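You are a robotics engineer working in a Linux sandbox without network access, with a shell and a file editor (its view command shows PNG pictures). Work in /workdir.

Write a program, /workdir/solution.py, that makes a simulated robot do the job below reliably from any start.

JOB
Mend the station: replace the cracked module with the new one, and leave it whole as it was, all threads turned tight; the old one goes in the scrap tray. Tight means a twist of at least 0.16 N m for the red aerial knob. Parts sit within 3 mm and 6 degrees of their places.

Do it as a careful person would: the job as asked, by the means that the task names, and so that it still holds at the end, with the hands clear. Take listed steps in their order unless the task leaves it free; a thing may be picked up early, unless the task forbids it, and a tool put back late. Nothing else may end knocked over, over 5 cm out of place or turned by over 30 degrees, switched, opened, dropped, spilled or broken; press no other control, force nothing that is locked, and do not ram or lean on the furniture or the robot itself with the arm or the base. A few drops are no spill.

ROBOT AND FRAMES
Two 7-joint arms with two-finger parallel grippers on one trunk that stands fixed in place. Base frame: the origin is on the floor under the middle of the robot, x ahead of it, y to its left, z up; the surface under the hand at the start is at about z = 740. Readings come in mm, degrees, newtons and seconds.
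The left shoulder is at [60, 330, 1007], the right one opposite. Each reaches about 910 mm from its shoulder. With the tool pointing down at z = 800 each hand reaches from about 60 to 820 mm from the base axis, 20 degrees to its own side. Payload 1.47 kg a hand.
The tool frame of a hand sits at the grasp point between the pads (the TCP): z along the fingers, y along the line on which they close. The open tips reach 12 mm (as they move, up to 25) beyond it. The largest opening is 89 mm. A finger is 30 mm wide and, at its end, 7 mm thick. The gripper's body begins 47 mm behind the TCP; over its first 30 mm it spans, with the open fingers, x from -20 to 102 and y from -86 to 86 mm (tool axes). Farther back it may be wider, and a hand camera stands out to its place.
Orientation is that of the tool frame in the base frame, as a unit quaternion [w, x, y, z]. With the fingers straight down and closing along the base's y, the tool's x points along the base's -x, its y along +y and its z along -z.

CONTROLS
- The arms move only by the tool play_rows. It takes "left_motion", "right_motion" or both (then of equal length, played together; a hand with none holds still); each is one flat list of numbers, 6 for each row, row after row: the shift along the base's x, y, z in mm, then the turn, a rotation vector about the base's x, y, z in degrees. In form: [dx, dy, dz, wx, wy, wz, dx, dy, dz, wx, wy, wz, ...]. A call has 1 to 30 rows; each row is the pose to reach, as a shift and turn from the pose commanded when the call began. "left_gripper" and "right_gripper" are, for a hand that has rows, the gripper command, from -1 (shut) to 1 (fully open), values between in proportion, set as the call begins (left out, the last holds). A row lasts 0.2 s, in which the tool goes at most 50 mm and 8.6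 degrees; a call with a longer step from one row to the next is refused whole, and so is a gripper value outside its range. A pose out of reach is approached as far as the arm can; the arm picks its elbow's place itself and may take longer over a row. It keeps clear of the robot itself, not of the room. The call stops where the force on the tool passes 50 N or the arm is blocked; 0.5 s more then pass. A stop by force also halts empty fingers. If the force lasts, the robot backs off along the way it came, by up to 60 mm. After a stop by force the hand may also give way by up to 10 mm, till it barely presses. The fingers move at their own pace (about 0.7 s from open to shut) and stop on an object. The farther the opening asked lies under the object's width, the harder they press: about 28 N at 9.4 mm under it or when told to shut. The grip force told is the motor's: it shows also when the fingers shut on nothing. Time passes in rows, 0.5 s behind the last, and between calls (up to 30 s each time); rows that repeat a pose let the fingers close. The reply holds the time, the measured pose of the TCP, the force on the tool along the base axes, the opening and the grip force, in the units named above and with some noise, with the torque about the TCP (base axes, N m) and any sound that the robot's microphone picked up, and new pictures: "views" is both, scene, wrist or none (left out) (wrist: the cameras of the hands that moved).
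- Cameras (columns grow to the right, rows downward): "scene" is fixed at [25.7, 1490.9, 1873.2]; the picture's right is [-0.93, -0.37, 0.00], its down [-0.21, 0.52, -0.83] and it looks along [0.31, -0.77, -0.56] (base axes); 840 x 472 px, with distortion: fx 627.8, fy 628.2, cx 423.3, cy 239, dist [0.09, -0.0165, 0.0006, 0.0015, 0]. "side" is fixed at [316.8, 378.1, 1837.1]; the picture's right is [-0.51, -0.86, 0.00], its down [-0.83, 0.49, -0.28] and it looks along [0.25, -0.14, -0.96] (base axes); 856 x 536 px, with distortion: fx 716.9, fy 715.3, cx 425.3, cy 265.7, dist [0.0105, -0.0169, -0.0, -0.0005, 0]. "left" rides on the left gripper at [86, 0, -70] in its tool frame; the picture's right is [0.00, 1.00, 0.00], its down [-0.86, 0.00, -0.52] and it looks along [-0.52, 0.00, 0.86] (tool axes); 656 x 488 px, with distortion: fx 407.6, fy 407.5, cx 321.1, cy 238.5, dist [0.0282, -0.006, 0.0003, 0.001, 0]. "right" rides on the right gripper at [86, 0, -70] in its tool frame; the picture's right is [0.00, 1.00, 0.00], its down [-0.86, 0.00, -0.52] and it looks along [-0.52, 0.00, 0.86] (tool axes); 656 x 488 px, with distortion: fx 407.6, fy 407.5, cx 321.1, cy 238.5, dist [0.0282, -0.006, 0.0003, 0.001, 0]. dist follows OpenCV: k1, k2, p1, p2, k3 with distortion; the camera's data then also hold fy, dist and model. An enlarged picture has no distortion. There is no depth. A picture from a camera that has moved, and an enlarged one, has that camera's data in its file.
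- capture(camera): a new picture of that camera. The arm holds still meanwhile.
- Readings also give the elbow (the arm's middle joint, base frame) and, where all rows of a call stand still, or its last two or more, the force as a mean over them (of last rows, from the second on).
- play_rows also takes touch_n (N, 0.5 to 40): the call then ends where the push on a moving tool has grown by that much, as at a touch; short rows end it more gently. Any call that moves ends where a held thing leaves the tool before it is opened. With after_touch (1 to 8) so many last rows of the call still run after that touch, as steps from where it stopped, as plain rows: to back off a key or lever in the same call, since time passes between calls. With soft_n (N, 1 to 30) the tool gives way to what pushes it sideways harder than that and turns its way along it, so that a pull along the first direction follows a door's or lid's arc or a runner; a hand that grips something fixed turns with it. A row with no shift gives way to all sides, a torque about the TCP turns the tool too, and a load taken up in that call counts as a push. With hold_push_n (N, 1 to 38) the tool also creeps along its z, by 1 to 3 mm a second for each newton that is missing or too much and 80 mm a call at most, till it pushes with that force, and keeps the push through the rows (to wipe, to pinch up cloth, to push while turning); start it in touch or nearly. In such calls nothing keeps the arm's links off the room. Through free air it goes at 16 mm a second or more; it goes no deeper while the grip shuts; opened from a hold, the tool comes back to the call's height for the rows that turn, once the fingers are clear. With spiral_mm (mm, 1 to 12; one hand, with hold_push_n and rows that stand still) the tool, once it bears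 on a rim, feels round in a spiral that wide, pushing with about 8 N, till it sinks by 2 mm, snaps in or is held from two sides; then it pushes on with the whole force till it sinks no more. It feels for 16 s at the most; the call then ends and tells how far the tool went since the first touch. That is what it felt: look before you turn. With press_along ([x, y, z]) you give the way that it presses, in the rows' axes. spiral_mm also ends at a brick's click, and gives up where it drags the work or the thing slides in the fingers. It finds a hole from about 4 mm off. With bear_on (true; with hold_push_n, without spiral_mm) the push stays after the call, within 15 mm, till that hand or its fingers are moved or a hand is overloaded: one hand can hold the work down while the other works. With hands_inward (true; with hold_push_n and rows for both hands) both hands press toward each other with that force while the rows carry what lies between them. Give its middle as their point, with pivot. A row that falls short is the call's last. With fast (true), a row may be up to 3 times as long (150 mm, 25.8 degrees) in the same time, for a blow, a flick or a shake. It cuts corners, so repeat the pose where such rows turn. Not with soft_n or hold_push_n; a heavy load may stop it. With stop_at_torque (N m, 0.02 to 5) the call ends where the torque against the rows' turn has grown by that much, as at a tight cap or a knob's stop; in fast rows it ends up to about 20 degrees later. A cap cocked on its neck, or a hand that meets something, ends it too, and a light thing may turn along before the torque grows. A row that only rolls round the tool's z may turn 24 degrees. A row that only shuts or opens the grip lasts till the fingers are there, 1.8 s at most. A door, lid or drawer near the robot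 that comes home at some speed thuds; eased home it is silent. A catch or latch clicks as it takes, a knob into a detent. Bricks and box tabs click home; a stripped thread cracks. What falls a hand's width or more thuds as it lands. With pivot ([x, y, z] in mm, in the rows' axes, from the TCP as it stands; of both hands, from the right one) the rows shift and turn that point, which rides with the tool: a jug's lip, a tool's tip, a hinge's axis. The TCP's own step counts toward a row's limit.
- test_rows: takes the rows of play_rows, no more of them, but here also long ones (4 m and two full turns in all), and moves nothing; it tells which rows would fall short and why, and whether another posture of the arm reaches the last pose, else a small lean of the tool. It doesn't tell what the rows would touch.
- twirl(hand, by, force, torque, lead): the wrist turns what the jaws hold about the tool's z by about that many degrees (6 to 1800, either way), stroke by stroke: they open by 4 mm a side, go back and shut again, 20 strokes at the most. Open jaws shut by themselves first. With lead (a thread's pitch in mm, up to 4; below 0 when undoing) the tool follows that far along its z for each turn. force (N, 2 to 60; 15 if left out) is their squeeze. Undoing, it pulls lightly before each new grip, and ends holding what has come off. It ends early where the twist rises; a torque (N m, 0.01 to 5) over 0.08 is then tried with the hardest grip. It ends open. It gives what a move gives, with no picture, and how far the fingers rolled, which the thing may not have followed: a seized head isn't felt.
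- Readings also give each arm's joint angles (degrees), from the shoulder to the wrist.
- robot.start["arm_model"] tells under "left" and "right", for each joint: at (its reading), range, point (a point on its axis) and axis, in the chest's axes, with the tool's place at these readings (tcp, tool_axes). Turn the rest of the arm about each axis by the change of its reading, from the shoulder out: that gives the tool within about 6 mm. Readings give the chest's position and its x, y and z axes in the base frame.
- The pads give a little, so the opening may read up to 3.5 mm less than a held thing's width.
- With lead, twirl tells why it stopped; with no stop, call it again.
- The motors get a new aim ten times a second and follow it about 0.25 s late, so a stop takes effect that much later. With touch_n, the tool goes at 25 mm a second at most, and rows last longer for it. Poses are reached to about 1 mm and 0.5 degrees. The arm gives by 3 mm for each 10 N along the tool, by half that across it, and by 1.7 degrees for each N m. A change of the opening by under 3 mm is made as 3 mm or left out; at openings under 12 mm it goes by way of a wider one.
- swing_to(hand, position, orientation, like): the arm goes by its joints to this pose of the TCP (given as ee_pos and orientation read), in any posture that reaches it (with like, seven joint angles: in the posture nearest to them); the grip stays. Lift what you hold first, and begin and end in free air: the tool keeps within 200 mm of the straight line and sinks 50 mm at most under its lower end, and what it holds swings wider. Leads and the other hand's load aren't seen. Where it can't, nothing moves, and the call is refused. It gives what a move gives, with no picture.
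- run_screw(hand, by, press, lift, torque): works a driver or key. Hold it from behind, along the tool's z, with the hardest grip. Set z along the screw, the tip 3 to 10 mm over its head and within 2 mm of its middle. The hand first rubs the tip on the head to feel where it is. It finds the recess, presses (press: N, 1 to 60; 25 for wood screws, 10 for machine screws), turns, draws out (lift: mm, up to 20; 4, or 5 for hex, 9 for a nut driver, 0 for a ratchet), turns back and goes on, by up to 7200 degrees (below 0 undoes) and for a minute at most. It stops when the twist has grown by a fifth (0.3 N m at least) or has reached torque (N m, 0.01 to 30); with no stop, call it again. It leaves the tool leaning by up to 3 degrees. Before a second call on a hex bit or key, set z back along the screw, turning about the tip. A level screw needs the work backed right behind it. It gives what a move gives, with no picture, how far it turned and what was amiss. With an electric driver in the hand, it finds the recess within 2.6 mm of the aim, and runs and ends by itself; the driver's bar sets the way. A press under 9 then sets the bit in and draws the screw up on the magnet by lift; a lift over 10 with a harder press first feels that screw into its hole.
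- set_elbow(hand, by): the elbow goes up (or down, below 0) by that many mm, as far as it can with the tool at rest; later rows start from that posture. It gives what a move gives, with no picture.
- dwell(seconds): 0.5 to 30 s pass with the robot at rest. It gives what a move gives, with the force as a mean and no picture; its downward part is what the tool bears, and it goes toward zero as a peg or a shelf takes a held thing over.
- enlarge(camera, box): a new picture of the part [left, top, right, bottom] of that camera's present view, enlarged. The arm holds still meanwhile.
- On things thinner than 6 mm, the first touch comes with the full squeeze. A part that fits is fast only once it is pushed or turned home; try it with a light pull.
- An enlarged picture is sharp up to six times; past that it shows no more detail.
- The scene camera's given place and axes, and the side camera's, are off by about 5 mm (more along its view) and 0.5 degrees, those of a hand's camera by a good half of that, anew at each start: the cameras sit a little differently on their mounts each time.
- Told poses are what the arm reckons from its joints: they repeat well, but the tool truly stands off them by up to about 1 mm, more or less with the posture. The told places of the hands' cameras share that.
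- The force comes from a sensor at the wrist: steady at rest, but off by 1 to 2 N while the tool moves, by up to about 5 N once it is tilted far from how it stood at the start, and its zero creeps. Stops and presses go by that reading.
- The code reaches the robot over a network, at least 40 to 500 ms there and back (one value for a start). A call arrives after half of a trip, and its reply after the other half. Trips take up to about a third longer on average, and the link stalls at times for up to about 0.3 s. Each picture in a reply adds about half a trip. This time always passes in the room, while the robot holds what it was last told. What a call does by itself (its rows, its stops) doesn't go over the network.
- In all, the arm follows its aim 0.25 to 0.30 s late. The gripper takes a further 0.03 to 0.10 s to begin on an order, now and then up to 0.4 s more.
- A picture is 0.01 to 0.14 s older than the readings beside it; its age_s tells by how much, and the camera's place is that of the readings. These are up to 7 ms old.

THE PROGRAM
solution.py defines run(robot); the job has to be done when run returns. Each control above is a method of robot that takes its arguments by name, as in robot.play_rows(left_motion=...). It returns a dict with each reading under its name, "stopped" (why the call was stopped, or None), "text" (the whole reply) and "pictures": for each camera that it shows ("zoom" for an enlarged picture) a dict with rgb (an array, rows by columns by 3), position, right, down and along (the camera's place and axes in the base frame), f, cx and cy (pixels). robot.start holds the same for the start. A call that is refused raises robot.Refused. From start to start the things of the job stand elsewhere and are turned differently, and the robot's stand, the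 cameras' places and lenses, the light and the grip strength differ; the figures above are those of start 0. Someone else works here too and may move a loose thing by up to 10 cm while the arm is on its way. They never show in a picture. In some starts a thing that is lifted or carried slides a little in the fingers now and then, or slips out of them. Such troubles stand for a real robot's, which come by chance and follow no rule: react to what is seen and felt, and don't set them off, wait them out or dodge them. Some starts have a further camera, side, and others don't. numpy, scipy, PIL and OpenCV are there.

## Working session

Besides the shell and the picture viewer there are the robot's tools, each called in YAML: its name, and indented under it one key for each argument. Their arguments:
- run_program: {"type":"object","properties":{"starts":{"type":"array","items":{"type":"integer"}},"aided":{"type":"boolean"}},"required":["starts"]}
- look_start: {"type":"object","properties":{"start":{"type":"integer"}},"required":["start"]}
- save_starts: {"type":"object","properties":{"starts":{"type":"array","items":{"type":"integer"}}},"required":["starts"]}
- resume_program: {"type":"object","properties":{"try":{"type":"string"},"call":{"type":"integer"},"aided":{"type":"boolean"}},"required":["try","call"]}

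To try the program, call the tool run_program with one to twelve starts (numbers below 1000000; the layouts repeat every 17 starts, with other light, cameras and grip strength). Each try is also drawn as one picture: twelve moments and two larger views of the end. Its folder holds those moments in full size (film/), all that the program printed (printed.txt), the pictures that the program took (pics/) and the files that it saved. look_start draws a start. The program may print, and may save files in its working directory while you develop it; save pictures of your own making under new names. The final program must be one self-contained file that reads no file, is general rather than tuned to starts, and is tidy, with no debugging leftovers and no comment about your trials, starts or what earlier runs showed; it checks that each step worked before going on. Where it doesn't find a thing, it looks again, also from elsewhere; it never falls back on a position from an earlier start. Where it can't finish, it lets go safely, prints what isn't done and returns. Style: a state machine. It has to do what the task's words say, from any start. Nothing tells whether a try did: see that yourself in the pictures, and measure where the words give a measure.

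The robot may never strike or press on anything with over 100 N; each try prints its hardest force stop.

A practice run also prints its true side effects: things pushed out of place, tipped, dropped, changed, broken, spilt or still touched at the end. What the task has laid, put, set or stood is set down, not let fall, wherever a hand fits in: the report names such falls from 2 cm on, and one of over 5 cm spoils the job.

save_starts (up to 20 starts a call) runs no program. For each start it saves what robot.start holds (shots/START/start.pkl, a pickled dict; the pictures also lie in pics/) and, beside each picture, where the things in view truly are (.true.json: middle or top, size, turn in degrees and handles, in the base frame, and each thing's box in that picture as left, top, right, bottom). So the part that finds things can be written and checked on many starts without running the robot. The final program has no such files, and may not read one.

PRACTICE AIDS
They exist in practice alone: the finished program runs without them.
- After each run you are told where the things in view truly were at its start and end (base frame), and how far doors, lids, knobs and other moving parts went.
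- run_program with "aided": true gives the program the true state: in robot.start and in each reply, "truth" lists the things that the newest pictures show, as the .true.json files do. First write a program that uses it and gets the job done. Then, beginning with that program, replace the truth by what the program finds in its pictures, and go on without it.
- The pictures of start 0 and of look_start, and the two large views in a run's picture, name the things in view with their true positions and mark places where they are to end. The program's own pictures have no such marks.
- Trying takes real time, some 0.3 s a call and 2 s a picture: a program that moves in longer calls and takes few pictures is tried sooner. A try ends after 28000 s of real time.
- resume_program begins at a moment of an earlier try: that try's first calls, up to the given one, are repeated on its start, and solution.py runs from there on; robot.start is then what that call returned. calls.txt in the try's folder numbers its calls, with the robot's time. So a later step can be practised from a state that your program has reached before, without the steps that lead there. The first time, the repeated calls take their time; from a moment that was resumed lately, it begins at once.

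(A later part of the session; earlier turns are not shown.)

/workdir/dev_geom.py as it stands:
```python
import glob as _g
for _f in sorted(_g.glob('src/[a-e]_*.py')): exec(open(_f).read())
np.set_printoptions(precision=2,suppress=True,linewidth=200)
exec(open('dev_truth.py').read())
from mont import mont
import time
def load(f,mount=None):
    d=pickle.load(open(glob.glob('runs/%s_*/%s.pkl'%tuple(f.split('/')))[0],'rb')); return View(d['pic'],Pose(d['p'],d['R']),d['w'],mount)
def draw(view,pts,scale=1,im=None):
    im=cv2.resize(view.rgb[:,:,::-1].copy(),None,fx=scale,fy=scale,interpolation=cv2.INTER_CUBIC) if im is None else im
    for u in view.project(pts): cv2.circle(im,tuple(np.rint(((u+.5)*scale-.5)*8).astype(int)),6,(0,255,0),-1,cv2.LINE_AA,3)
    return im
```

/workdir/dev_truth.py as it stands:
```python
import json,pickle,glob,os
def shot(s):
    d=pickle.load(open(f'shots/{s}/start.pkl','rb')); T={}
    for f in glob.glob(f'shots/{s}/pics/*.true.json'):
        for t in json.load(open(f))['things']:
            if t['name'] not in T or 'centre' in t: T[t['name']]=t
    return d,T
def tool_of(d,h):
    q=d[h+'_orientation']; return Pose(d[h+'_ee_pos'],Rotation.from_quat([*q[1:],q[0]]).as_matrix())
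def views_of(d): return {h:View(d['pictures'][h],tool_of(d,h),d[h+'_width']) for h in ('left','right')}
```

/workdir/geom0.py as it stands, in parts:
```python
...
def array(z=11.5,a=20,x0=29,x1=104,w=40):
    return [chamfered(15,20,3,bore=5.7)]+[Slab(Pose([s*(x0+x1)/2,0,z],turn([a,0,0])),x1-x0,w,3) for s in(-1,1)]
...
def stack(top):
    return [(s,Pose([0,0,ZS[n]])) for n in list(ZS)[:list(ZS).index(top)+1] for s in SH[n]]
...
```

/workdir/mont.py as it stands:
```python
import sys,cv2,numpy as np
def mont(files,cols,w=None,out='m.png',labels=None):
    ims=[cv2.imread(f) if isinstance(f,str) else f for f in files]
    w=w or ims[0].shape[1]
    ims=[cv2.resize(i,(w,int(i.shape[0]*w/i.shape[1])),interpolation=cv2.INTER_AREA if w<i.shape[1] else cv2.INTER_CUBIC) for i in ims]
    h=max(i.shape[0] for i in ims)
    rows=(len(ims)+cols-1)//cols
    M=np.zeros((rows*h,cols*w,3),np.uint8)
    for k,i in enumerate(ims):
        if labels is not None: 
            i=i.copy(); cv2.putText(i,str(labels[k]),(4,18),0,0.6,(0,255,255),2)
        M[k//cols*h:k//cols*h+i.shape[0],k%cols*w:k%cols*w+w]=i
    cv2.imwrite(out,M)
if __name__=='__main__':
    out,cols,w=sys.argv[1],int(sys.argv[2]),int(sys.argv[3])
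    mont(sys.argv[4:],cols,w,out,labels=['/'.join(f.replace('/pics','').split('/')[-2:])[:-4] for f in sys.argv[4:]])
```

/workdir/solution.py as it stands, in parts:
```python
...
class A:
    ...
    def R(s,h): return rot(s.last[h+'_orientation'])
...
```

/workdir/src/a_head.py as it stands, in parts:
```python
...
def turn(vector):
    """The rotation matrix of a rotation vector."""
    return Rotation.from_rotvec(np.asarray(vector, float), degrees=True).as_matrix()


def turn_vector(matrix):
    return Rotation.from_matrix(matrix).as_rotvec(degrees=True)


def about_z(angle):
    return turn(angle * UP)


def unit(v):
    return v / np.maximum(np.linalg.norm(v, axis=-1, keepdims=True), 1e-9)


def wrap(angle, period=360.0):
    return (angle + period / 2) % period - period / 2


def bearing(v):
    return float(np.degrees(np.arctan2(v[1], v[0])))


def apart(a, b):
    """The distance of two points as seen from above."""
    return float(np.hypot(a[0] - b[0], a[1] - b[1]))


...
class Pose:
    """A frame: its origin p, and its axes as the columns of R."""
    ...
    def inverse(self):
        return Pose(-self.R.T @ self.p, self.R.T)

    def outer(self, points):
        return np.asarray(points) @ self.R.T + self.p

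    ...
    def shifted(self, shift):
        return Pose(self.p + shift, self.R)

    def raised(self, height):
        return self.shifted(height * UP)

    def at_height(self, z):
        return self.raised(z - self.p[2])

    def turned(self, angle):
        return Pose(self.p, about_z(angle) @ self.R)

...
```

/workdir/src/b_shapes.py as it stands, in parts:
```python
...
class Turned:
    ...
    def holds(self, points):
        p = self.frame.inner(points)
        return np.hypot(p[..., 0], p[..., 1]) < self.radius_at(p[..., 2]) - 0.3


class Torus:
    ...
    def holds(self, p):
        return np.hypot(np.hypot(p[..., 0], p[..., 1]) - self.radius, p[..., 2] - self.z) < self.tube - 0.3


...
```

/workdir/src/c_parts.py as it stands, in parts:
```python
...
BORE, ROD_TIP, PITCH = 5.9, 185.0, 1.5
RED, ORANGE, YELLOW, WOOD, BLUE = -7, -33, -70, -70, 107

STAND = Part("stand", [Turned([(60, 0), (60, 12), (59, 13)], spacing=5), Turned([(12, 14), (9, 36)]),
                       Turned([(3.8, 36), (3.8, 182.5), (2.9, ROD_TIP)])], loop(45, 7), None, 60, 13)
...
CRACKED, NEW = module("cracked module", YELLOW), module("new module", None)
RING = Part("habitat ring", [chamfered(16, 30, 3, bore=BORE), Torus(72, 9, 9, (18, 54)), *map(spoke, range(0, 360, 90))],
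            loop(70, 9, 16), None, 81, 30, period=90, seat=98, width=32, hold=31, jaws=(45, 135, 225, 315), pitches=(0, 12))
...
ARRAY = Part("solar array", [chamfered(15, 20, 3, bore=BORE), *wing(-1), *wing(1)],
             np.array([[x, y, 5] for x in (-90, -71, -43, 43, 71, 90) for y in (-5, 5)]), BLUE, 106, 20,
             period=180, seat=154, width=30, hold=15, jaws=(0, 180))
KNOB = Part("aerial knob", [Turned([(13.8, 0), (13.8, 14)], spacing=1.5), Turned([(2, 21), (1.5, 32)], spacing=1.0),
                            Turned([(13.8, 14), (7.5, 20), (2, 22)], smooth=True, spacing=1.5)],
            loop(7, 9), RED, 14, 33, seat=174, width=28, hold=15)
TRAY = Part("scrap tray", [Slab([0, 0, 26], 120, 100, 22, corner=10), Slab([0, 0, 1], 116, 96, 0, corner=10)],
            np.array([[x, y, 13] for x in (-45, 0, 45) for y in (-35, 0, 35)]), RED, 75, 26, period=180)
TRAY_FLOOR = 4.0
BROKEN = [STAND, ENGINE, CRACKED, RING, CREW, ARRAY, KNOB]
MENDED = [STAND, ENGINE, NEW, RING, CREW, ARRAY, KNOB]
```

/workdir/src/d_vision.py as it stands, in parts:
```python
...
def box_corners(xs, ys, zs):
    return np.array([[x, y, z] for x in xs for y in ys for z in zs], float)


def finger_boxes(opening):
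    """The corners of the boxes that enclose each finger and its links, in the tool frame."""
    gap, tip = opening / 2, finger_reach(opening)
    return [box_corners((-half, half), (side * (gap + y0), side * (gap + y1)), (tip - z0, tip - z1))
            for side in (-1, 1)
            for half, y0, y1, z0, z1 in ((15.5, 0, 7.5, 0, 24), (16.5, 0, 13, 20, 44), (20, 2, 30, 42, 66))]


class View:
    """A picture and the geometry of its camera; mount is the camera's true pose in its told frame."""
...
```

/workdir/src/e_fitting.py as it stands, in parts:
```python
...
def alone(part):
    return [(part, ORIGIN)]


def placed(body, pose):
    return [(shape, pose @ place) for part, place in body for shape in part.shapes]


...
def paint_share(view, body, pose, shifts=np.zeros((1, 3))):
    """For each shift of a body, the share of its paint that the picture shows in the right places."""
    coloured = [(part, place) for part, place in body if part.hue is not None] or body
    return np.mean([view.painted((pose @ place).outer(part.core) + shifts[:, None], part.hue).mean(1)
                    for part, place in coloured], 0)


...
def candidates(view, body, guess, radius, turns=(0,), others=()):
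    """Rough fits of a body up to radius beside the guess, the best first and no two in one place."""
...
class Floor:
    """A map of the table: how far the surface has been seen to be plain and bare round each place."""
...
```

View /workdir/v/a.png

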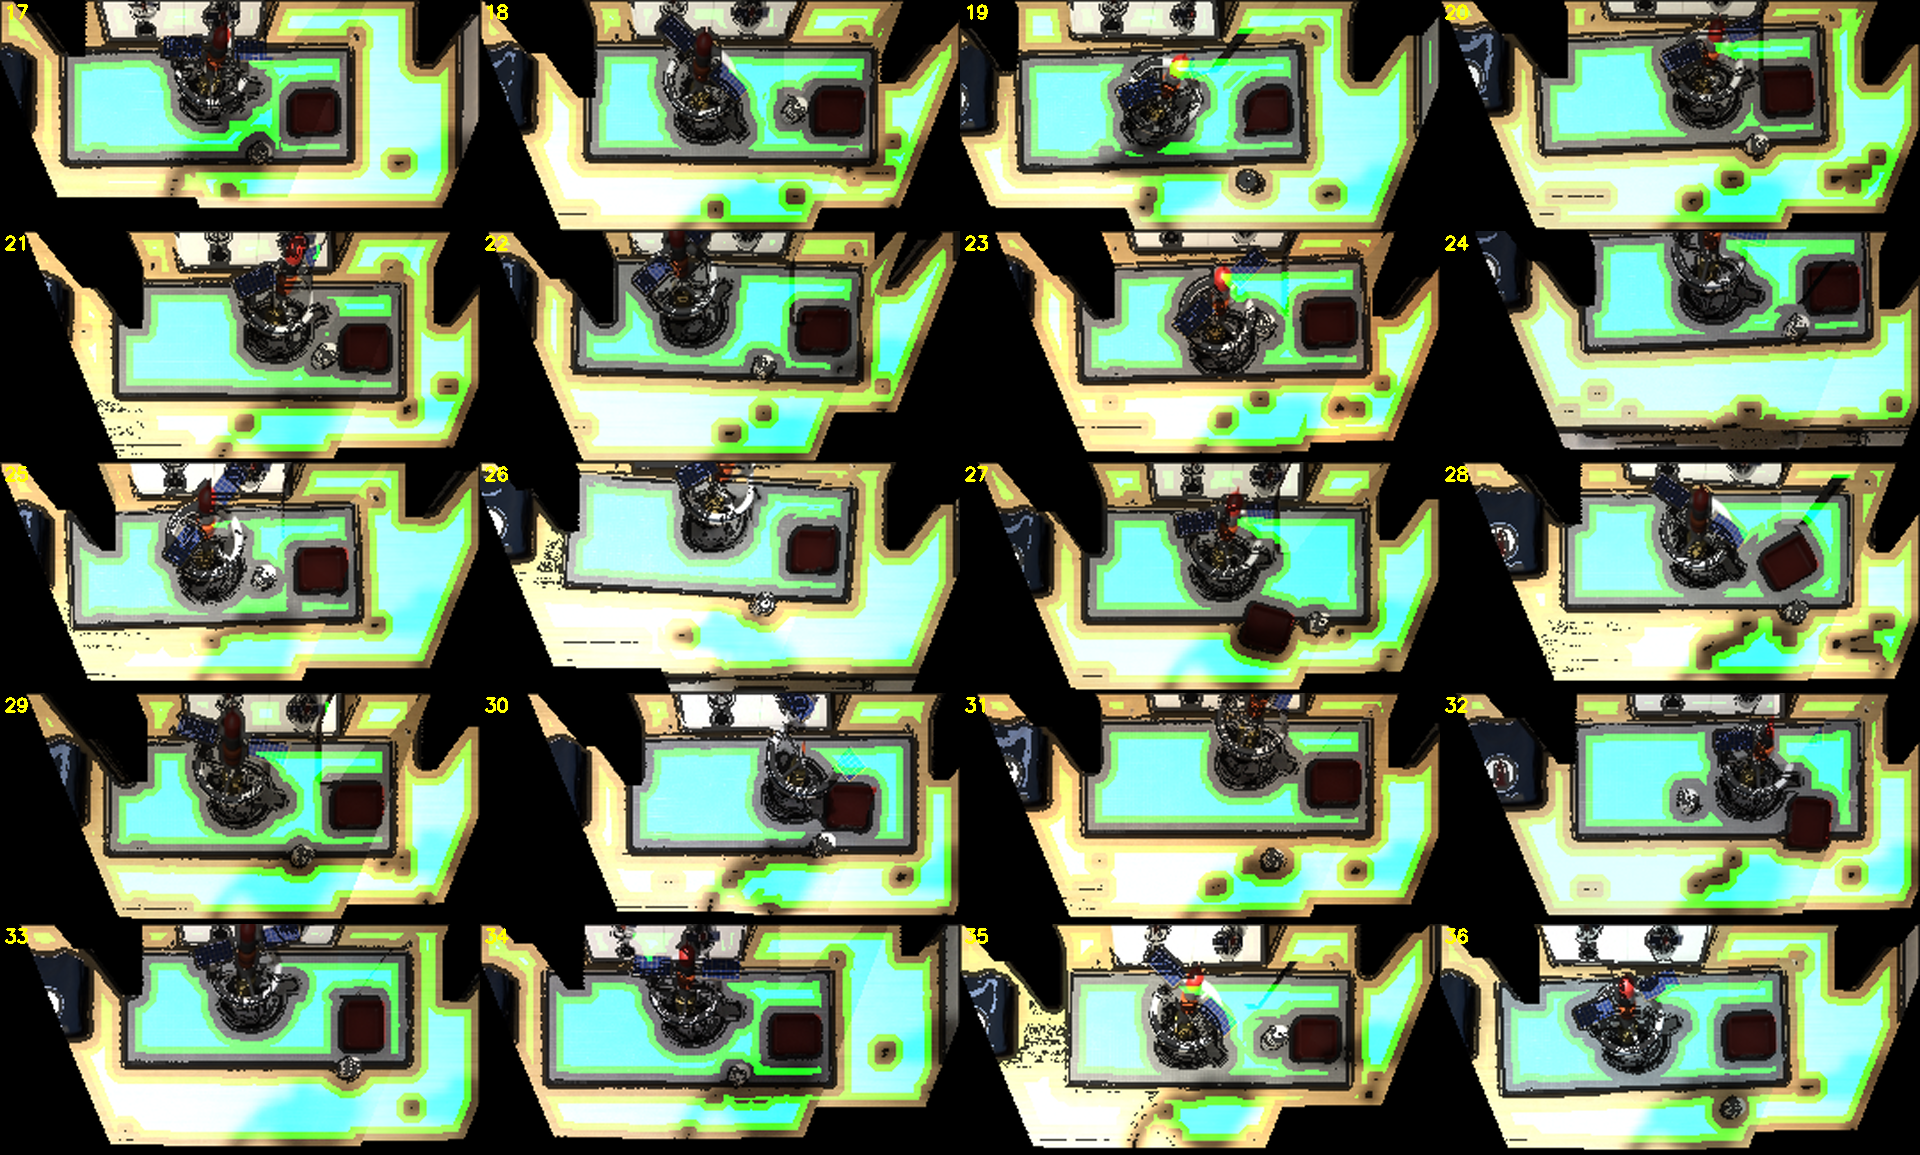

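```bash
cd /workdir; sed -i 's/^RED, ORANGE, YELLOW, WOOD, BLUE = -7, -33, -70, -70, 107/RED, ORANGE, YELLOW, WOOD, BLUE = -7, -33, -70, -76, 107/' src/c_parts.py
cat > src/f_hand.py <<'E'
# ----------------------------------------------------------------------------- the hands

DOWN = np.diag([-1.0, 1.0, -1.0])
PAD = np.array([0.0, 0.0, 12.0])        # the middle of the pads, in the tool frame
WIDE = 89.0
ARM_SPAN, WRIST_BACK, WRIST_ASIDE = 649.0, 247.0, 76.0
ROLL_LIMIT = 150.0                      # the last joint is kept within this angle
SIDE_STIFFNESS = 6.7
CRUISE_Z = 1005.0                       # a hand and its load clear the whole station at this height


class Setback(Exception):
    """A step has not come out as it should."""


def hand_axes(heading, pitch=0):
    """The fingers point down, or by pitch ahead; the camera rides on the rear side."""
    return about_z(heading) @ turn([0, -pitch, 0]) @ DOWN


def heading_of(tool):
    return bearing(tool.R[:, 1]) - 90


def grasp_of(part, heading, pitch):
    """The pose of the tool in the frame of a part that it holds."""
    axes = hand_axes(heading, pitch)
    return Pose(part.hold * UP - axes @ PAD, axes)


def hull(opening):
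    """Points on the outside of the fingers, the gripper's body and the camera, in the tool frame."""
    body = box_corners(np.linspace(-20, 102, 7), np.linspace(-86, 86, 9), (-47, -77))
    wrist = box_corners((-45, 0, 60, 115), (-45, 0, 45), (-100, -160, -220))
    return np.vstack([*finger_boxes(opening), body, wrist])


class Hand:
    def __init__(self, robot, side):
        self.robot, self.side, self.sign = robot, side, 1 if side == "left" else -1
        self.shoulder = np.array([60.0, 330.0 * self.sign, 1007.0])
        self.rest = Pose(self.shoulder + [230, 30 * self.sign, 140], hand_axes(-40 * self.sign))
        self.mount = ORIGIN                 # the camera's true pose in its told frame
        self.part = self.grip = None        # what it holds, and that part's pose in the tool frame
        self.note(robot.start)
        self.unloaded = self.force

    def note(self, reply):
        w, x, y, z = reply[f"{self.side}_orientation"]
        self.pose = Pose(reply[f"{self.side}_ee_pos"], Rotation.from_quat([x, y, z, w]).as_matrix())
        self.opening = reply[f"{self.side}_width"]
        self.force = np.array(reply[f"{self.side}_wrist_force"])
        self.twist = reply[f"{self.side}_ft_torque"][2]
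        self.roll = reply[f"{self.side}_joint angles"][6]

    @property
    def load(self):
        """The pose of the part in the fingers."""
        return self.pose @ self.grip

    @property
    def push(self):
        """The force that has come on the tool since it was last known to be free."""
        return self.force - self.unloaded

    # What the arm can do

    def to_wrist(self, tool):
        line = tool.p - WRIST_BACK * tool.R[:, 2] - self.shoulder
        return line - WRIST_ASIDE * unit(line - (line @ tool.R[:, 2]) * tool.R[:, 2])

    def slack(self, tool):
        """How much farther the arm could stretch."""
        return ARM_SPAN - np.linalg.norm(self.to_wrist(tool))

    def winding(self, tool):
        """About the angle that the last joint takes for this pose."""
        return self.sign * bearing(tool.R.T @ (self.to_wrist(tool) * [1, 1, 0]))

    def within_reach(self, tool):
        while self.slack(tool) < 10 and apart(tool.p, self.shoulder) > 200:
            tool = tool.shifted(2 * unit((self.shoulder - tool.p) * [1, 1, 0]))
        return tool

    def over(self, point, winding):
        """The pose at this point, fingers down, that brings the last joint to about this angle."""
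        return Pose(point, hand_axes(bearing(point - self.shoulder) + 180 + self.sign * winding))

    # Moving

    def send(self, rows, opening=None, **options):
        """Play rows; True if the touch or twist asked for has stopped them."""
        if opening is not None:
            options[f"{self.side}_gripper"] = float(np.clip(2 * opening / WIDE - 1, -1, 1))
        reply = self.robot.play_rows(**{f"{self.side}_motion": [float(v) for row in rows for v in row]}, **options)
        self.note(reply)
        if self.part and self.opening < self.part.width - 8:
            raise Setback(f"the {self.part.name} has slipped out of the fingers")
        if reply["stopped"] and not {"touch_n", "stop_at_torque", "spiral_mm"} & set(options):
            raise Setback(f"the {self.side} arm was stopped: {reply['stopped']}")
        return bool(reply["stopped"])

    def follow(self, poses, **options):
        for first in range(0, len(poses), 20):
            rows = [[*(pose.p - self.pose.p), *turn_vector(pose.R @ self.pose.R.T)] for pose in poses[first:first + 20]]
            if self.send(rows, **options):
                return True
        if np.linalg.norm(self.pose.p - poses[-1].p) > 8:
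            raise Setback(f"the {self.side} arm falls short of its aim")
        return False

    @staticmethod
    def line(start, goal, step=40.0, swing=0.0):
        """Poses from start to goal; the heading turns the way round that comes nearest to swing."""
        swing += wrap(heading_of(goal) - heading_of(start) - swing)
        lean = turn_vector(about_z(-swing) @ goal.R @ start.R.T)
        count = 1 + int(max(np.linalg.norm(goal.p - start.p) / step, (abs(swing) + np.linalg.norm(lean)) / 7.5))
        return [Pose(start.p + t * (goal.p - start.p), about_z(t * swing) @ turn(t * lean) @ start.R)
                for t in np.arange(1, count + 1) / count]

    def move(self, goal, step=25.0, **options):
        self.follow(self.line(self.pose, goal, step), **options)

    def travel(self, goal, opening=None):
        """Go up, across and down to the goal, with the last joint turning the way that it can."""
        up, across = (self.within_reach(pose.at_height(max(pose.p[2], CRUISE_Z))) for pose in (self.pose, goal))
        goal = self.within_reach(goal)
        swing = self.sign * (self.winding(across) - self.roll)
        self.follow(self.line(self.pose, up) + self.line(up, across, swing=swing) + self.line(across, goal),
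                    opening=opening)
        self.unloaded = self.force

    def feel(self, goal, force=4.0, step=4.0):
        """Go straight to the goal; True if something is touched on the way."""
        return self.follow(self.line(self.pose, goal, step), touch_n=force)

    def slide(self, goal):
        """Go up or down to the goal, yielding sideways to what rubs; False if the way is blocked."""
        for _ in range(8):
            before = self.pose.p[2]
            if not self.feel(goal):
                return True
            if self.push[2] * np.sign(before - goal.p[2]) > 2.5 and abs(self.pose.p[2] - before) < 2:
                break
            goal = Pose([*(self.pose.p + self.push / SIDE_STIFFNESS)[:2], goal.p[2]], goal.R)
            self.move(goal.at_height(self.pose.p[2]))
        return False

    def rise(self, height):
        self.send([[0, 0, height, 0, 0, 0]] * 3)

    def spin(self, angle, rise=0.0, step=23.0, **options):
        """Turn about the vertical while rising evenly; True if the twist asked for has stopped it."""
        count = min(30, 1 + int(abs(angle) / step))
        return self.send([[0, 0, rise * t, 0, 0, angle * t] for t in np.arange(1, count + 1) / count], **options)

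    # Gripping and looking

    def set_opening(self, opening):
        self.send([[0] * 6] * 2, opening=opening)

    def squeeze(self, part):
        self.unloaded = self.force
        self.set_opening(0)
        if abs(self.opening - part.width + 1) > 4:
            raise Setback(f"the fingers have not closed on the {part.name}")

    def let_go(self):
        self.part = self.grip = None
        self.set_opening(self.opening + 16)

    def view_in(self, reply):
        self.note(reply)
        return View(reply["pictures"][self.side], self.pose, self.opening, self.mount)

    def look(self):
        return self.view_in(self.robot.capture(camera=self.side))

    def look_at(self, point, distance, winding=None):
        winding = np.copysign(135, self.roll) if winding is None else winding
        self.travel(self.over(point + distance * UP, winding), opening=WIDE)
        return self.look()


E
cat > src/g_job.py <<'E'
# ----------------------------------------------------------------------------- what is known of the table

HOVER = 55.0                            # how high over its goal a hand stops to look
CLEAR = 8.0                             # how far over the rod's tip a part is free of it
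NUDGE = 130.0                           # how far from its last place a thing is looked for
GOOD_FIT = 0.5
IN_HAND = (8, 2.5, 8, 2, 15, 4)
LOOKOUTS = [("left", (370, 250)), ("right", (340, -200)), ("left", (420, 20)), ("left", (330, 480))]


def turns_of(part, step):
    """The turns under which a part has to be looked for."""
    return np.arange(0, part.period or 1, step)


def doubt_of(part, shift, height, lean, yaw):
    return shift, shift, height, lean, lean, yaw if part.period else 0


class Table:
    """Where the things are.  Parts on the stand are in stack, in its frame; the others in loose."""

    def __init__(self):
        self.stand = None
        self.stack = {part: Pose(part.seat * UP) for part in BROKEN}
        self.loose = {}
        self.floor = Floor()

    @property
    def top(self):
        return list(self.stack)[-1]

    @property
    def tip_z(self):
        return self.stand.p[2] + ROD_TIP

    def station(self, without=None):
        return [(part, place) for part, place in self.stack.items() if part is not without]

    def pose(self, part):
        return self.stand @ self.stack[part] if part in self.stack else self.loose[part]

    def put(self, part, pose):
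        if part in self.stack:
            self.stack[part] = Pose([0, 0, pose.p[2] - self.stand.p[2]], about_z(pose.yaw))
        else:
            self.loose[part] = pose

    def solids(self, without):
        """The shapes that may hide the given part."""
        return placed(self.station(without), self.stand)

    def posts(self, *without):
        """Everything but the given parts as upright cylinders: x, y, radius, top."""
        things = [(part, self.pose(part)) for part in [*self.stack, *self.loose] if part not in without]
        return np.array([[*pose.outer(part.height / 2 * UP)[:2], part.radius, pose.p[2] + part.height]
                         for part, pose in things])

    def clearance(self, part, tool, *without):
        """How near a hand at this pose, opened for the part, comes to other things."""
        points, posts = tool.outer(hull(part.width + 20)), self.posts(part, *without)
        beside = np.linalg.norm(points[:, None, :2] - posts[:, :2], axis=2) - posts[:, 2]
        behind_station = np.maximum(self.stand.p[0] + 150 - points[:, 0], points[:, 2] - self.tip_z - 30)
        gaps = np.maximum(beside, points[:, None, 2] - posts[:, 3])
        return min(gaps.min(), behind_station.min(), points[48:, 2].min() - BOARD_Z)

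    def free_spots(self, part, yaw, near):
        """Poses on the bare table with room for the part and the fingers, the handiest first."""
        places = self.floor.places[::3, ::3].reshape(-1, 3)
        outline = places[:, None] + part.core @ about_z(yaw).T
        room = np.minimum(self.floor.room(places) - 45, self.floor.room(outline).min(1) - 25)
        cost = np.linalg.norm((places - near)[:, :2], axis=1)
        for x, y, radius, _ in self.posts(part):
            gap = np.hypot(places[:, 0] - x, places[:, 1] - y) - radius - max(part.radius, 40)
            room = np.minimum(room, gap - 15)
        for thing in {NEW, TRAY} & set(self.loose) - {part}:
            cost += 2 * np.maximum(200 + part.radius - np.linalg.norm((places - self.loose[thing].p)[:, :2], axis=1), 0)
        cost += 6 * np.maximum(20 - room, 0)
        return (Pose(places[i], about_z(yaw)) for i in np.argsort(cost) if room[i] >= 0)


# ----------------------------------------------------------------------------- choosing grasps and places

Aim = namedtuple("Aim", "pose lift turns inside")   # lift: how far the part must go straight up from there
Choice = namedtuple("Choice", "ease value")


def any_turn(part):
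    return sorted(wrap(np.arange(0, 360, part.period or 15)), key=abs)


def ease_at(table, hand, part, tool, aim):
    """The least of the margins that a hand has at a pose; below zero it won't do."""
    return min(hand.slack(tool) - 4, hand.slack(tool.raised(aim.lift)) - 4, ROLL_LIMIT - abs(hand.winding(tool)),
               3 * (table.clearance(part, tool, *aim.inside) - 3), 20)


def best_placing(table, hand, part, grasp, aim):
    """The turn of the part at an aim that suits the hand best; it is turned no more than need be."""
    best = Choice(-np.inf, None)
    for angle in aim.turns:
        pose = aim.pose @ Pose([0, 0, 0], about_z(angle))
        ease = ease_at(table, hand, part, pose @ grasp, aim)
        if ease - (angle != 0) * min(ease / 2, 8) > best.ease:
            best = Choice(ease - (angle != 0) * min(ease / 2, 8), pose)
        if ease >= 20:
            break
    return best


def best_grasp(table, hand, part, pitches, *aims):
    """The grasp with which a hand does best at all the aims, or None."""
    best = Choice(-np.inf, None)
    for pitch in pitches:
        for heading in part.jaws:
            grasp = grasp_of(part, heading, pitch)
            bother = pitch / 4 + abs(hand.winding(aims[0].pose @ grasp) - hand.roll) / 100
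            ease = 20
            for aim in aims:
                if ease > 0 and ease - bother > best.ease:
                    ease = min(ease, best_placing(table, hand, part, grasp, aim).ease)
            if ease > 0 and ease - bother > best.ease:
                best = Choice(ease - bother, grasp)
    return best.value


# ----------------------------------------------------------------------------- the state machine

MOST_SETBACKS = 14
TIGHT, FIRM = 0.16, 0.26                # twists on the knob, N m: the least allowed, and the one aimed at


class Job:
    """Each state is a method that returns the next state, or None at the end."""

    def __init__(self, robot):
        self.robot = robot
        self.left, self.right = Hand(robot, "left"), Hand(robot, "right")
        self.hand = self.left               # the one at work; the other one rests
        self.part = None                    # the one being dealt with
        self.table = Table()
        self.unsure = {STAND, NEW, TRAY}    # things to be looked for before going on
        self.home_yaw = {}
        self.scrapped = self.tight = False
        self.setbacks = 0

    def run(self):
        state = self.survey
        while state:
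            try:
                state = state()
            except (Setback, self.robot.Refused) as trouble:
                print(f"Setback in {state.__name__}: {trouble}")
                self.setbacks += 1
                state = self.recover if self.setbacks <= MOST_SETBACKS else self.give_up

    # Deciding

    def choose(self):
        table = self.table
        if STAND in self.unsure:
            return self.measure_station
        if self.unsure:
            self.part = min(self.unsure, key=lambda part: part.name)
            return self.find_part
        if CRACKED in table.stack:
            self.part = table.top
            return self.unscrew if self.part is KNOB else self.take_off
        if not self.scrapped:
            self.part = CRACKED
            return self.fetch_for_tray
        if len(table.stack) < len(MENDED):
            self.part = MENDED[len(table.stack)]
            return self.fetch_for_rod
        self.part = KNOB
        return self.inspect if self.tight else self.screw_on

    def here(self, part):
        """The aim of taking a part where it is."""
        pose = self.table.pose(part)
        if part in self.table.stack:
            return Aim(pose, self.table.tip_z + CLEAR - pose.p[2], [0], tuple(self.table.stack))
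        return Aim(pose, HOVER, [0], ())

    def on_rod(self, part):
        pose = self.table.stand.raised(part.seat).turned(self.home_yaw.get(part, 0))
        return Aim(pose, ROD_TIP + CLEAR - part.seat, any_turn(part), tuple(self.table.stack))

    def in_tray(self):
        return Aim(Pose(self.table.loose[TRAY].outer(TRAY_FLOOR * UP)), HOVER, any_turn(CRACKED), (TRAY,))

    def use(self, hand):
        if hand is not self.hand:
            self.hand.travel(self.hand.rest)
            self.hand = hand
        return hand

    # Looking

    def survey(self):
        """Get a first idea of the table from the pictures at the start."""
        views = [hand.view_in(self.robot.start) for hand in (self.left, self.right)]
        for view in views:
            self.table.floor.add(view)
        stands = self.glimpse(views, self.table.station(), turns_of(ARRAY, 20))
        self.table.stand = Pose(stands[0].p) if stands else None
        for part in (NEW, TRAY):
            for pose in self.glimpse(views, alone(part), turns_of(part, 15))[:1]:
                self.table.loose[part] = pose
        self.right.travel(self.right.rest)
        return self.choose

    @staticmethod
    def glimpse(views, body, turns):
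        """The likeliest places of a body anywhere on the table."""
        fits = [fit for view in views for fit in candidates(view, body, Pose([600, 100, BOARD_Z]), 480, turns)]
        return [fit.pose for fit in sorted(fits, key=lambda fit: -fit.quality)[:2]]

    def guesses(self, last, body, turns):
        """Places to look closely at: the last known one, then those that views from elsewhere suggest."""
        if last:
            yield last
        for side, (x, y) in LOOKOUTS:
            for winding in (-140, 140):
                view = self.use(getattr(self, side)).look_at(np.array([x, y, TABLE_Z]), 400, winding)
                self.table.floor.add(view)
                yield from self.glimpse([view], body, turns)

    def recognise(self, view, part, guess, doubt):
        """The pose of a loose part, if the view shows it at the guess or a little way off."""
        body, others = alone(part), self.table.solids(part)
        fit = fit_near(view, body, guess, doubt, others)
        if fit.quality >= GOOD_FIT + 0.1 and paint_share(view, body, fit.pose)[0] >= 0.5:
            return fit.pose
        rough = candidates(view, body, Pose(guess.p).at_height(BOARD_Z - 3), NUDGE, turns_of(part, 10), others)
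        fits = [fit, *(fit_near(view, body, pose, doubt_of(part, 10, 6, 22, 8), others) for pose, _ in rough[:3])]
        fits = [fit for fit in fits if fit.quality >= GOOD_FIT and paint_share(view, body, fit.pose)[0] >= 0.5]
        return max(fits, key=lambda fit: fit.quality).pose if fits else None

    def find_part(self):
        part, table = self.part, self.table
        if part in table.stack:
            self.unsure.remove(part)
            return self.choose
        for guess in self.guesses(table.loose.pop(part, None), alone(part), turns_of(part, 15)):
            view = self.use(self.left).look_at(guess.p, 150)
            pose = self.recognise(view, part, guess, doubt_of(part, 12, 6, 22, 10))
            if pose:
                table.loose[part] = pose
                self.unsure.remove(part)
                return self.choose
        raise Setback(f"the {part.name} is not to be found")

    def fit_turns(self, view, stand):
        """The turn of each part of the station that shows one."""
        yaws = {}
        for part in (part for part in self.table.stack if part.period):
            others = placed(self.table.station(part), stand)
            doubt = (0, 0, 0, 0, 0, part.period / 2)
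            yaws[part] = fit_near(view, alone(part), stand @ self.table.stack[part], doubt, others).pose.yaw
        return yaws

    def sight_station(self, view, guess, radius):
        """The stand's pose in this view, or None; the turns of its parts are brought up to date."""
        table = self.table
        turns = turns_of(ARRAY, 20) if ARRAY in table.stack and radius > 20 else [0]
        for pose, _ in candidates(view, table.station(), guess, radius, turns)[:2]:
            rough = fit_near(view, [entry for entry in table.station() if entry[0] is not ARRAY], Pose(pose.p),
                             (8, 8, 6, 0.5, 0.5, 0))
            before = dict(table.stack)
            for part, yaw in self.fit_turns(view, rough.pose).items():
                table.stack[part] = Pose(table.stack[part].p, about_z(yaw))
            fit = fit_near(view, table.station(), rough.pose, (2, 2, 2, 0.5, 0.5, 0))
            if fit.quality >= GOOD_FIT:
                return fit.pose
            table.stack = before
        return None

    def measure_station(self):
        """Look at the station from all round, which gives its place and the camera's true mount."""
        table, hand = self.table, self.left
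        for guess in self.guesses(table.stand, table.station(), turns_of(ARRAY, 20)):
            stand = self.sight_station(self.use(hand).look_at(guess.p, 290), guess, NUDGE)
            if stand:
                break
        else:
            raise Setback("the station is not to be found")
        sightings, yaws = [], []
        for winding in np.sign(hand.roll) * np.array([135, 45, -45, -135]):
            view = hand.look_at(stand.at_height(BOARD_Z).p, 265, winding)
            pose = self.sight_station(view, stand, 15)
            if pose:
                sightings.append((view, pose))
        if len(sightings) < 3:
            raise Setback("the station does not show clearly")
        hand.mount, table.stand = calibrate(sightings, table.station(), hand.mount)
        yaws = [self.fit_turns(view, table.stand) for view, _ in sightings]
        for part in yaws[0]:
            first = table.stack[part].yaw
            yaw = first + np.median([wrap(found[part] - first, part.period) for found in yaws])
            table.stack[part] = Pose(table.stack[part].p, about_z(yaw))
            self.home_yaw.setdefault(part, yaw)
        self.unsure.remove(STAND)
        return self.choose

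    def check_station(self, view):
        """Make sure that the stand is where it was measured, and follow it if it has crept."""
        table = self.table
        held = placed(alone(self.hand.part), self.hand.load) if self.hand.part else []
        fit = fit_near(view, table.station(), table.stand, (6, 6, 0, 0, 0, 0), held)
        if fit.quality < GOOD_FIT:
            self.unsure.add(STAND)
            raise Setback("the station is not as it was")
        if apart(fit.pose.p, table.stand.p) > 1.5:
            table.stand = fit.pose

    def check_grip(self, view):
        """Measure how the part sits in the fingers."""
        hand = self.hand
        doubt = IN_HAND if hand.part.period else (*IN_HAND[:5], 0)
        fit = fit_near(view, alone(hand.part), hand.load, doubt, axes=hand.pose.R)
        if fit.quality < GOOD_FIT:
            raise Setback(f"the {hand.part.name} has shifted in the fingers")
        hand.grip = hand.pose.inverse() @ fit.pose

    # Taking things up

    def reach_for(self, part, grasp):
        """Put the open fingers round a part; False if it turns out to be somewhere else."""
        hand, table = self.hand, self.table
        expected = table.pose(part)
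        height = table.tip_z + 35 - (expected @ grasp).p[2] if part in table.stack else 0
        hand.travel((expected @ grasp).raised(max(HOVER, height)), opening=WIDE)
        view = hand.look()
        if part in table.stack:
            self.check_station(view)
        else:
            pose = self.recognise(view, part, expected, doubt_of(part, 10, 2, 3, 8))
            if not pose:
                self.unsure.add(part)
                raise Setback(f"the {part.name} is not where it was")
            table.loose[part] = pose
            if apart(pose.p, expected.p) > 12 or abs(wrap(pose.yaw - expected.yaw)) > 15:
                return False
        goal = table.pose(part) @ grasp
        hand.move(hand.within_reach(goal.raised(part.height + 15)), opening=part.width + 20)
        hand.unloaded = hand.force
        if hand.feel(goal, force=5, step=5):
            raise Setback(f"the fingers have met something on the way to the {part.name}")
        return True

    def take(self, part):
        """Grip the part between the fingers and lift it clear."""
        hand, table = self.hand, self.table
        hand.squeeze(part)
        hand.part, hand.grip = part, hand.pose.inverse() @ table.pose(part)
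        hand.grip.p[1] -= hand.grip.outer(part.hold * UP)[1]
        if part not in table.stack:
            del table.loose[part]
            hand.move(hand.within_reach(hand.pose.raised(HOVER)), step=15)
        elif hand.slide(hand.pose.raised(self.here(part).lift)):
            del table.stack[part]
        else:
            raise Setback(f"the {part.name} does not come off the rod")

    def take_off(self):
        hand, part = self.use(self.left), self.part
        aims = [[self.here(part), self.in_tray()]] if part is CRACKED else []
        for wanted in aims + [[self.here(part)]]:
            grasp = best_grasp(self.table, hand, part, part.pitches, *wanted)
            if grasp:
                self.reach_for(part, grasp)
                self.take(part)
                return self.scrap if len(wanted) > 1 else self.park
        raise Setback(f"the {part.name} is out of reach")

    def fetch_for_tray(self):
        for hand in (self.left, self.right):
            grasp = best_grasp(self.table, hand, CRACKED, (0,), self.here(CRACKED), self.in_tray())
            if grasp:
                self.use(hand)
                return self.pick_up(grasp, self.scrap)
        return self.fetch_to_move

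    def fetch_for_rod(self):
        part = self.part
        grasp = best_grasp(self.table, self.left, part, part.pitches, self.here(part), self.on_rod(part))
        if not grasp:
            return self.fetch_to_move
        self.use(self.left)
        return self.pick_up(grasp, self.thread_on)

    def fetch_to_move(self):
        """Take a part up from above, to set it down where it can be taken as it is needed."""
        for hand in (self.left, self.right):
            grasp = best_grasp(self.table, hand, self.part, (0,), self.here(self.part))
            if grasp:
                self.use(hand)
                return self.pick_up(grasp, self.park)
        raise Setback(f"no hand can get at the {self.part.name}")

    def pick_up(self, grasp, next_state):
        if not self.reach_for(self.part, grasp):
            return self.choose
        self.take(self.part)
        return next_state

    # Setting things down

    def handy(self, part, spot):
        """Whether a part parked here could be taken on to where it has to go."""
        there = Aim(spot, HOVER, [0], ())
        if part is CRACKED:
            return any(best_grasp(self.table, hand, part, (0,), there, self.in_tray()) for hand in (self.left, self.right))
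        return best_grasp(self.table, self.left, part, part.pitches, there) is not None

    def lower(self, goal, leeway):
        """Stand the part on what lies within leeway of the goal's height, and let go."""
        hand, part = self.hand, self.hand.part
        tool = goal @ hand.grip.inverse()
        hand.move(tool.raised(leeway + 30))
        hand.unloaded = hand.force
        hand.feel(tool.raised(leeway + 2), force=3, step=5)
        touched = not hand.slide(tool.raised(-leeway - 4))
        if not touched or hand.load.p[2] > goal.p[2] + leeway:
            raise Setback(f"the {part.name} has not come to stand where it should")
        self.table.loose[part] = Pose(hand.load.p, about_z(hand.load.yaw))
        hand.let_go()
        hand.move(hand.within_reach(hand.pose.raised(HOVER)))

    def park(self):
        hand, table, part = self.hand, self.table, self.hand.part
        near = table.loose[TRAY].p if part is CRACKED else table.stand.p
        for spot in table.free_spots(part, hand.load.yaw, near):
            aim = Aim(spot, HOVER, [0] if part.period else any_turn(part), ())
            if hand.slack(spot @ hand.grip.inverse()) < -100:
                continue
            ease, goal = best_placing(table, hand, part, hand.grip.inverse(), aim)
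            if ease >= 10 and self.handy(part, goal):
                break
        else:
            raise Setback(f"there is no room to put the {part.name} down")
        hand.travel((goal @ hand.grip.inverse()).raised(HOVER))
        self.check_grip(hand.look())
        self.lower(goal, 7)
        return self.choose

    def scrap(self):
        hand, table = self.hand, self.table
        for _ in range(3):
            ease, goal = best_placing(table, hand, CRACKED, hand.grip.inverse(), self.in_tray())
            if ease < 0:
                return self.park
            hand.travel((goal @ hand.grip.inverse()).raised(HOVER + 30))
            view = hand.look()
            self.check_grip(view)
            tray = self.recognise(view, TRAY, table.loose[TRAY], doubt_of(TRAY, 8, 2, 2, 5))
            if not tray:
                break
            moved, table.loose[TRAY] = apart(tray.p, table.loose[TRAY].p), tray
            if moved < 12:
                self.lower(Pose(self.in_tray().pose.p, goal.R), 7)
                self.scrapped = True
                return self.choose
        self.unsure.add(TRAY)
        return self.park

    def thread_on(self):
        """Put the part in the hand on the rod, and lower it to its seat."""
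        hand, table, part = self.left, self.table, self.part
        end = ROD_TIP - 1 if part is KNOB else part.seat
        for attempt in range(3):
            aim = self.on_rod(part)
            if part is KNOB:
                start = hand.over(aim.pose.p, ROLL_LIMIT - 10)
                aim = aim._replace(pose=aim.pose.turned(wrap(hand.load.yaw + heading_of(start) - heading_of(hand.pose))))
            ease, goal = best_placing(table, hand, part, hand.grip.inverse(), aim)
            if ease < -3:
                return self.park
            hand.travel(goal.at_height(table.tip_z + 25) @ hand.grip.inverse())
            view = hand.look()
            self.check_grip(view)
            if part is not ARRAY:
                self.check_station(view)
            tool = Pose(table.stand.p, goal.R) @ hand.grip.inverse()
            if part is KNOB and np.linalg.norm(tool.R[:2, 2]) > 0.07:
                return self.park
            hand.move(tool.raised(ROD_TIP + 5))
            hand.unloaded = hand.force
            hand.slide(tool.raised(end - 4))
            if hand.load.p[2] < table.stand.p[2] + end + (1 if part is KNOB else 3):
                break
            hand.slide(hand.pose.raised(table.tip_z + CLEAR - hand.load.p[2]))
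        else:
            self.unsure.add(STAND)
            return self.park
        if part is KNOB:
            return self.start_thread
        table.stack[part] = Pose(part.seat * UP, about_z(hand.load.yaw))
        hand.let_go()
        return self.check_seat

    def check_seat(self):
        hand = self.left
        hand.move(hand.within_reach(hand.pose.at_height(self.table.tip_z + 45)))
        hand.set_opening(WIDE)
        self.check_station(hand.look())
        return self.choose

    # The knob

    def knob_is_on(self):
        """Pull lightly at the knob in the fingers; if the thread holds it, ease off again."""
        hand = self.left
        start = hand.pose.p[2]
        for _ in range(4):
            hand.rise(1.0)
            if hand.push[2] < -2.0:
                hand.rise(start - hand.pose.p[2])
                return True
        return False

    def grip_knob(self, winding):
        """Open, turn the hand back to this winding, and take a new grip."""
        hand, place = self.left, self.table.pose(KNOB)
        hand.set_opening(KNOB.width + 12)
        hand.spin(winding - hand.roll, rise=(place @ grasp_of(KNOB, 0, 0)).p[2] - hand.pose.p[2])
        hand.squeeze(KNOB)

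    def turn_knob(self, angle, **options):
        """Turn the knob in the fingers, following its thread; True if it has come tight."""
        hand, table = self.left, self.table
        before = hand.roll
        stopped = hand.spin(angle, rise=PITCH * angle / 360, **options)
        height = np.clip(table.stack[KNOB].p[2] + PITCH * (hand.roll - before) / 360, KNOB.seat, ROD_TIP - 1)
        table.stack[KNOB] = Pose(height * UP)
        return stopped

    def reach_for_knob(self, winding):
        hand = self.use(self.left)
        place = self.table.pose(KNOB)
        self.reach_for(KNOB, grasp_of(KNOB, heading_of(hand.over(place.p, winding)) - place.yaw, 0))

    def unscrew(self):
        hand = self.left
        self.reach_for_knob(-ROLL_LIMIT + 10)
        for _ in range(13):
            self.grip_knob(-ROLL_LIMIT)
            self.turn_knob(ROLL_LIMIT - hand.roll)
            if not self.knob_is_on():
                break
        else:
            raise Setback("the knob does not come off")
        del self.table.stack[KNOB]
        hand.part, hand.grip = KNOB, grasp_of(KNOB, 0, 0).inverse()
        hand.move(hand.pose.raised(CLEAR))
        return self.park

    def start_thread(self):
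        """Turn the knob, pressed lightly on the rod's tip, until the thread has caught it."""
        hand = self.left
        for _ in range(3):
            hand.rise((hand.push[2] - 4) * 0.3)
            hand.spin(-ROLL_LIMIT - hand.roll, rise=-PITCH * (ROLL_LIMIT + hand.roll) / 360)
            height = hand.load.p[2] - self.table.stand.p[2]
            hand.rise(hand.push[2] * 0.3)
            if self.knob_is_on():
                self.table.stack[KNOB] = Pose(min(height, ROD_TIP - 2) * UP)
                hand.let_go()
                return self.turn_home
            hand.spin(ROLL_LIMIT - hand.roll)
            hand.slide(hand.pose.raised(-8))
        raise Setback("the knob's thread does not catch")

    def screw_on(self):
        self.reach_for_knob(ROLL_LIMIT - 10)
        return self.turn_home

    def turn_home(self):
        hand = self.left
        for _ in range(13):
            self.grip_knob(ROLL_LIMIT)
            nearly = self.table.stack[KNOB].p[2] < KNOB.seat + 3
            if self.turn_knob(-ROLL_LIMIT - hand.roll, step=10 if nearly else 23, stop_at_torque=0.1):
                return self.tighten
        raise Setback("the knob does not come home")

    def tighten(self):
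        """Turn on in small steps until the twist is well over what is asked."""
        hand = self.left
        self.table.stack[KNOB] = Pose(KNOB.seat * UP)
        if hand.roll < -60:
            self.grip_knob(0)
        twists = []
        while len(twists) < 25 and max(twists, default=0) < FIRM:
            hand.send([[0, 0, 0, 0, 0, -3]] * 3)
            twists.append(hand.twist)
            if len(twists) > 4 and twists[-1] > TIGHT + 0.03 and twists[-1] < twists[-4] + 0.01:
                break
        self.tight = max(twists) > TIGHT + 0.03
        print(f"The knob is turned to {max(twists):.2f} N m")
        if not self.tight:
            return self.turn_home
        hand.let_go()
        return self.check_seat

    # Ending

    def inspect(self):
        return self.retire

    def recover(self):
        raise SystemExit

    def give_up(self):
        return None

    def retire(self):
        self.hand.travel(self.hand.rest)
        print("The station is mended")
        return None


def run(robot):
    Job(robot).run()
E
cat > src/z_dev.py <<'E'


# ======== dev only
import pickle as _pk, time as _time, traceback as _tb
np.set_printoptions(precision=2, suppress=True, linewidth=220)
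_S = dict(n=0, truth={}, t=0, job=None)
_note = Hand.note
def _note2(self, reply):
    _note(self, reply); _S['t'] = reply['t']
    for t in reply.get('truth', []) if isinstance(reply.get('truth'), list) else []:
        if 'centre' in t: _S['truth'][t['name']] = t
Hand.note = _note2
_send = Hand.send
def _send2(self, rows, opening=None, **o):
    try:
        return _send(self, rows, opening, **o)
    finally:
        r = _S['reply']; e = [l[:110] for l in r['text'].split('\n') if not l.startswith(('left_', 'right_', 'chest', 't:', 'left joints', 'right joints', 'stopped', 'truth'))]
        print(f"  #{_S['calls']} {r['t']:.0f} {self.side[0]} n{len(rows)} {np.array(rows[-1], float).round(1).tolist()} {o or ''} -> {self.pose.p} h{wrap(heading_of(self.pose)):.0f} j7 {self.roll:.0f}/{self.winding(self.pose):.0f} sl{self.slack(self.pose):.0f} w{self.opening} P{self.push} T{self.twist} {(r['stopped'] or '')[:60]} {e or ''}")
Hand.send = _send2
_vi = Hand.view_in
def _vi2(self, reply):
    v = _vi(self, reply); _S['n'] += 1; v.n = _S['n']
    _pk.dump(dict(pic=reply['pictures'][self.side], p=self.pose.p, R=self.pose.R, w=self.opening, mount=(self.mount.p, self.mount.R), truth=dict(_S['truth'])), open(f"v{v.n}.pkl", 'wb'))
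    print(f"  view {v.n} (call {_S['calls']})")
    return v
Hand.view_in = _vi2
_fn = fit_near
_TN = {'stand': 'station stand', 'aerial knob': 'red aerial knob'}
def fit_near(view, body, guess, doubt, others=(), axes=np.eye(3)):
    f = _fn(view, body, guess, doubt, others, axes); part = body[0][0]
    t = _S['truth'].get(_TN.get(part.name, part.name)); err = ''
    if t:
        c = f.pose.outer((92.5 if part is STAND else 13.25 if part is RING else part.height / 2) * UP)
        err = f"TRUE d={c - t['centre']} yaw {wrap(f.pose.yaw - t['yaw'], part.period or 360):.1f} tilt {t.get('tilt')}"
    print(f"    fit v{view.n} {part.name}({len(body)}) q{f.quality:.2f} p{paint_share(view, body, f.pose)[0]:.1f} at {f.pose.p} yaw {f.pose.yaw:.1f} lean {f.pose.lean:.1f} moved {(f.pose.p - guess.p) @ axes} {turn_vector(f.pose.R @ guess.R.T) @ axes} {err}")
    return f
_cal = calibrate
def calibrate(s, body, mount):
    m, p = _cal(s, body, mount); print('  CAL', m.p, turn_vector(m.R), p.p); return m, p
for _n in ('survey choose find_part measure_station take_off fetch_for_tray fetch_for_rod fetch_to_move park scrap thread_on check_seat unscrew start_thread screw_on turn_home tighten inspect recover give_up retire straighten stand_up loosen').split():
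    if hasattr(Job, _n):
        def _w(f):
            def g(self):
                if f.__name__ != 'choose': print(f"== {f.__name__} {self.part.name if self.part else ''} t={_S['t']:.0f} call {_S['calls']}")
                return f(self)
            g.__name__ = f.__name__; return g
        setattr(Job, _n, _w(getattr(Job, _n)))
class _R:
    def __init__(s, r): s.r = r; s.start = r.start; s.Refused = r.Refused; _S['calls'] = 0
    def __getattr__(s, k):
        def f(**a):
            r = getattr(s.r, k)(**a); _S['calls'] += 1; _S['reply'] = r; return r
        return f
def run(robot):
    t = _time.time()
    try: Job(_R(robot)).run()
    except SystemExit: print('ABORT')
    except Exception: print(_tb.format_exc())
    print('END robot time', _S['t'], 'real', _time.time() - t, 'calls', _S['calls'])
E
cat > build.sh <<'E'
#!/bin/sh
# build.sh [dev]
cat src/[a-y]_*.py > solution.py
[ "$1" = dev ] && cat src/z_dev.py >> solution.py
python3 -m py_compile solution.py && wc -l solution.py
E
chmod +x build.sh; ./build.sh dev
```

```text
1426 solution.py
```

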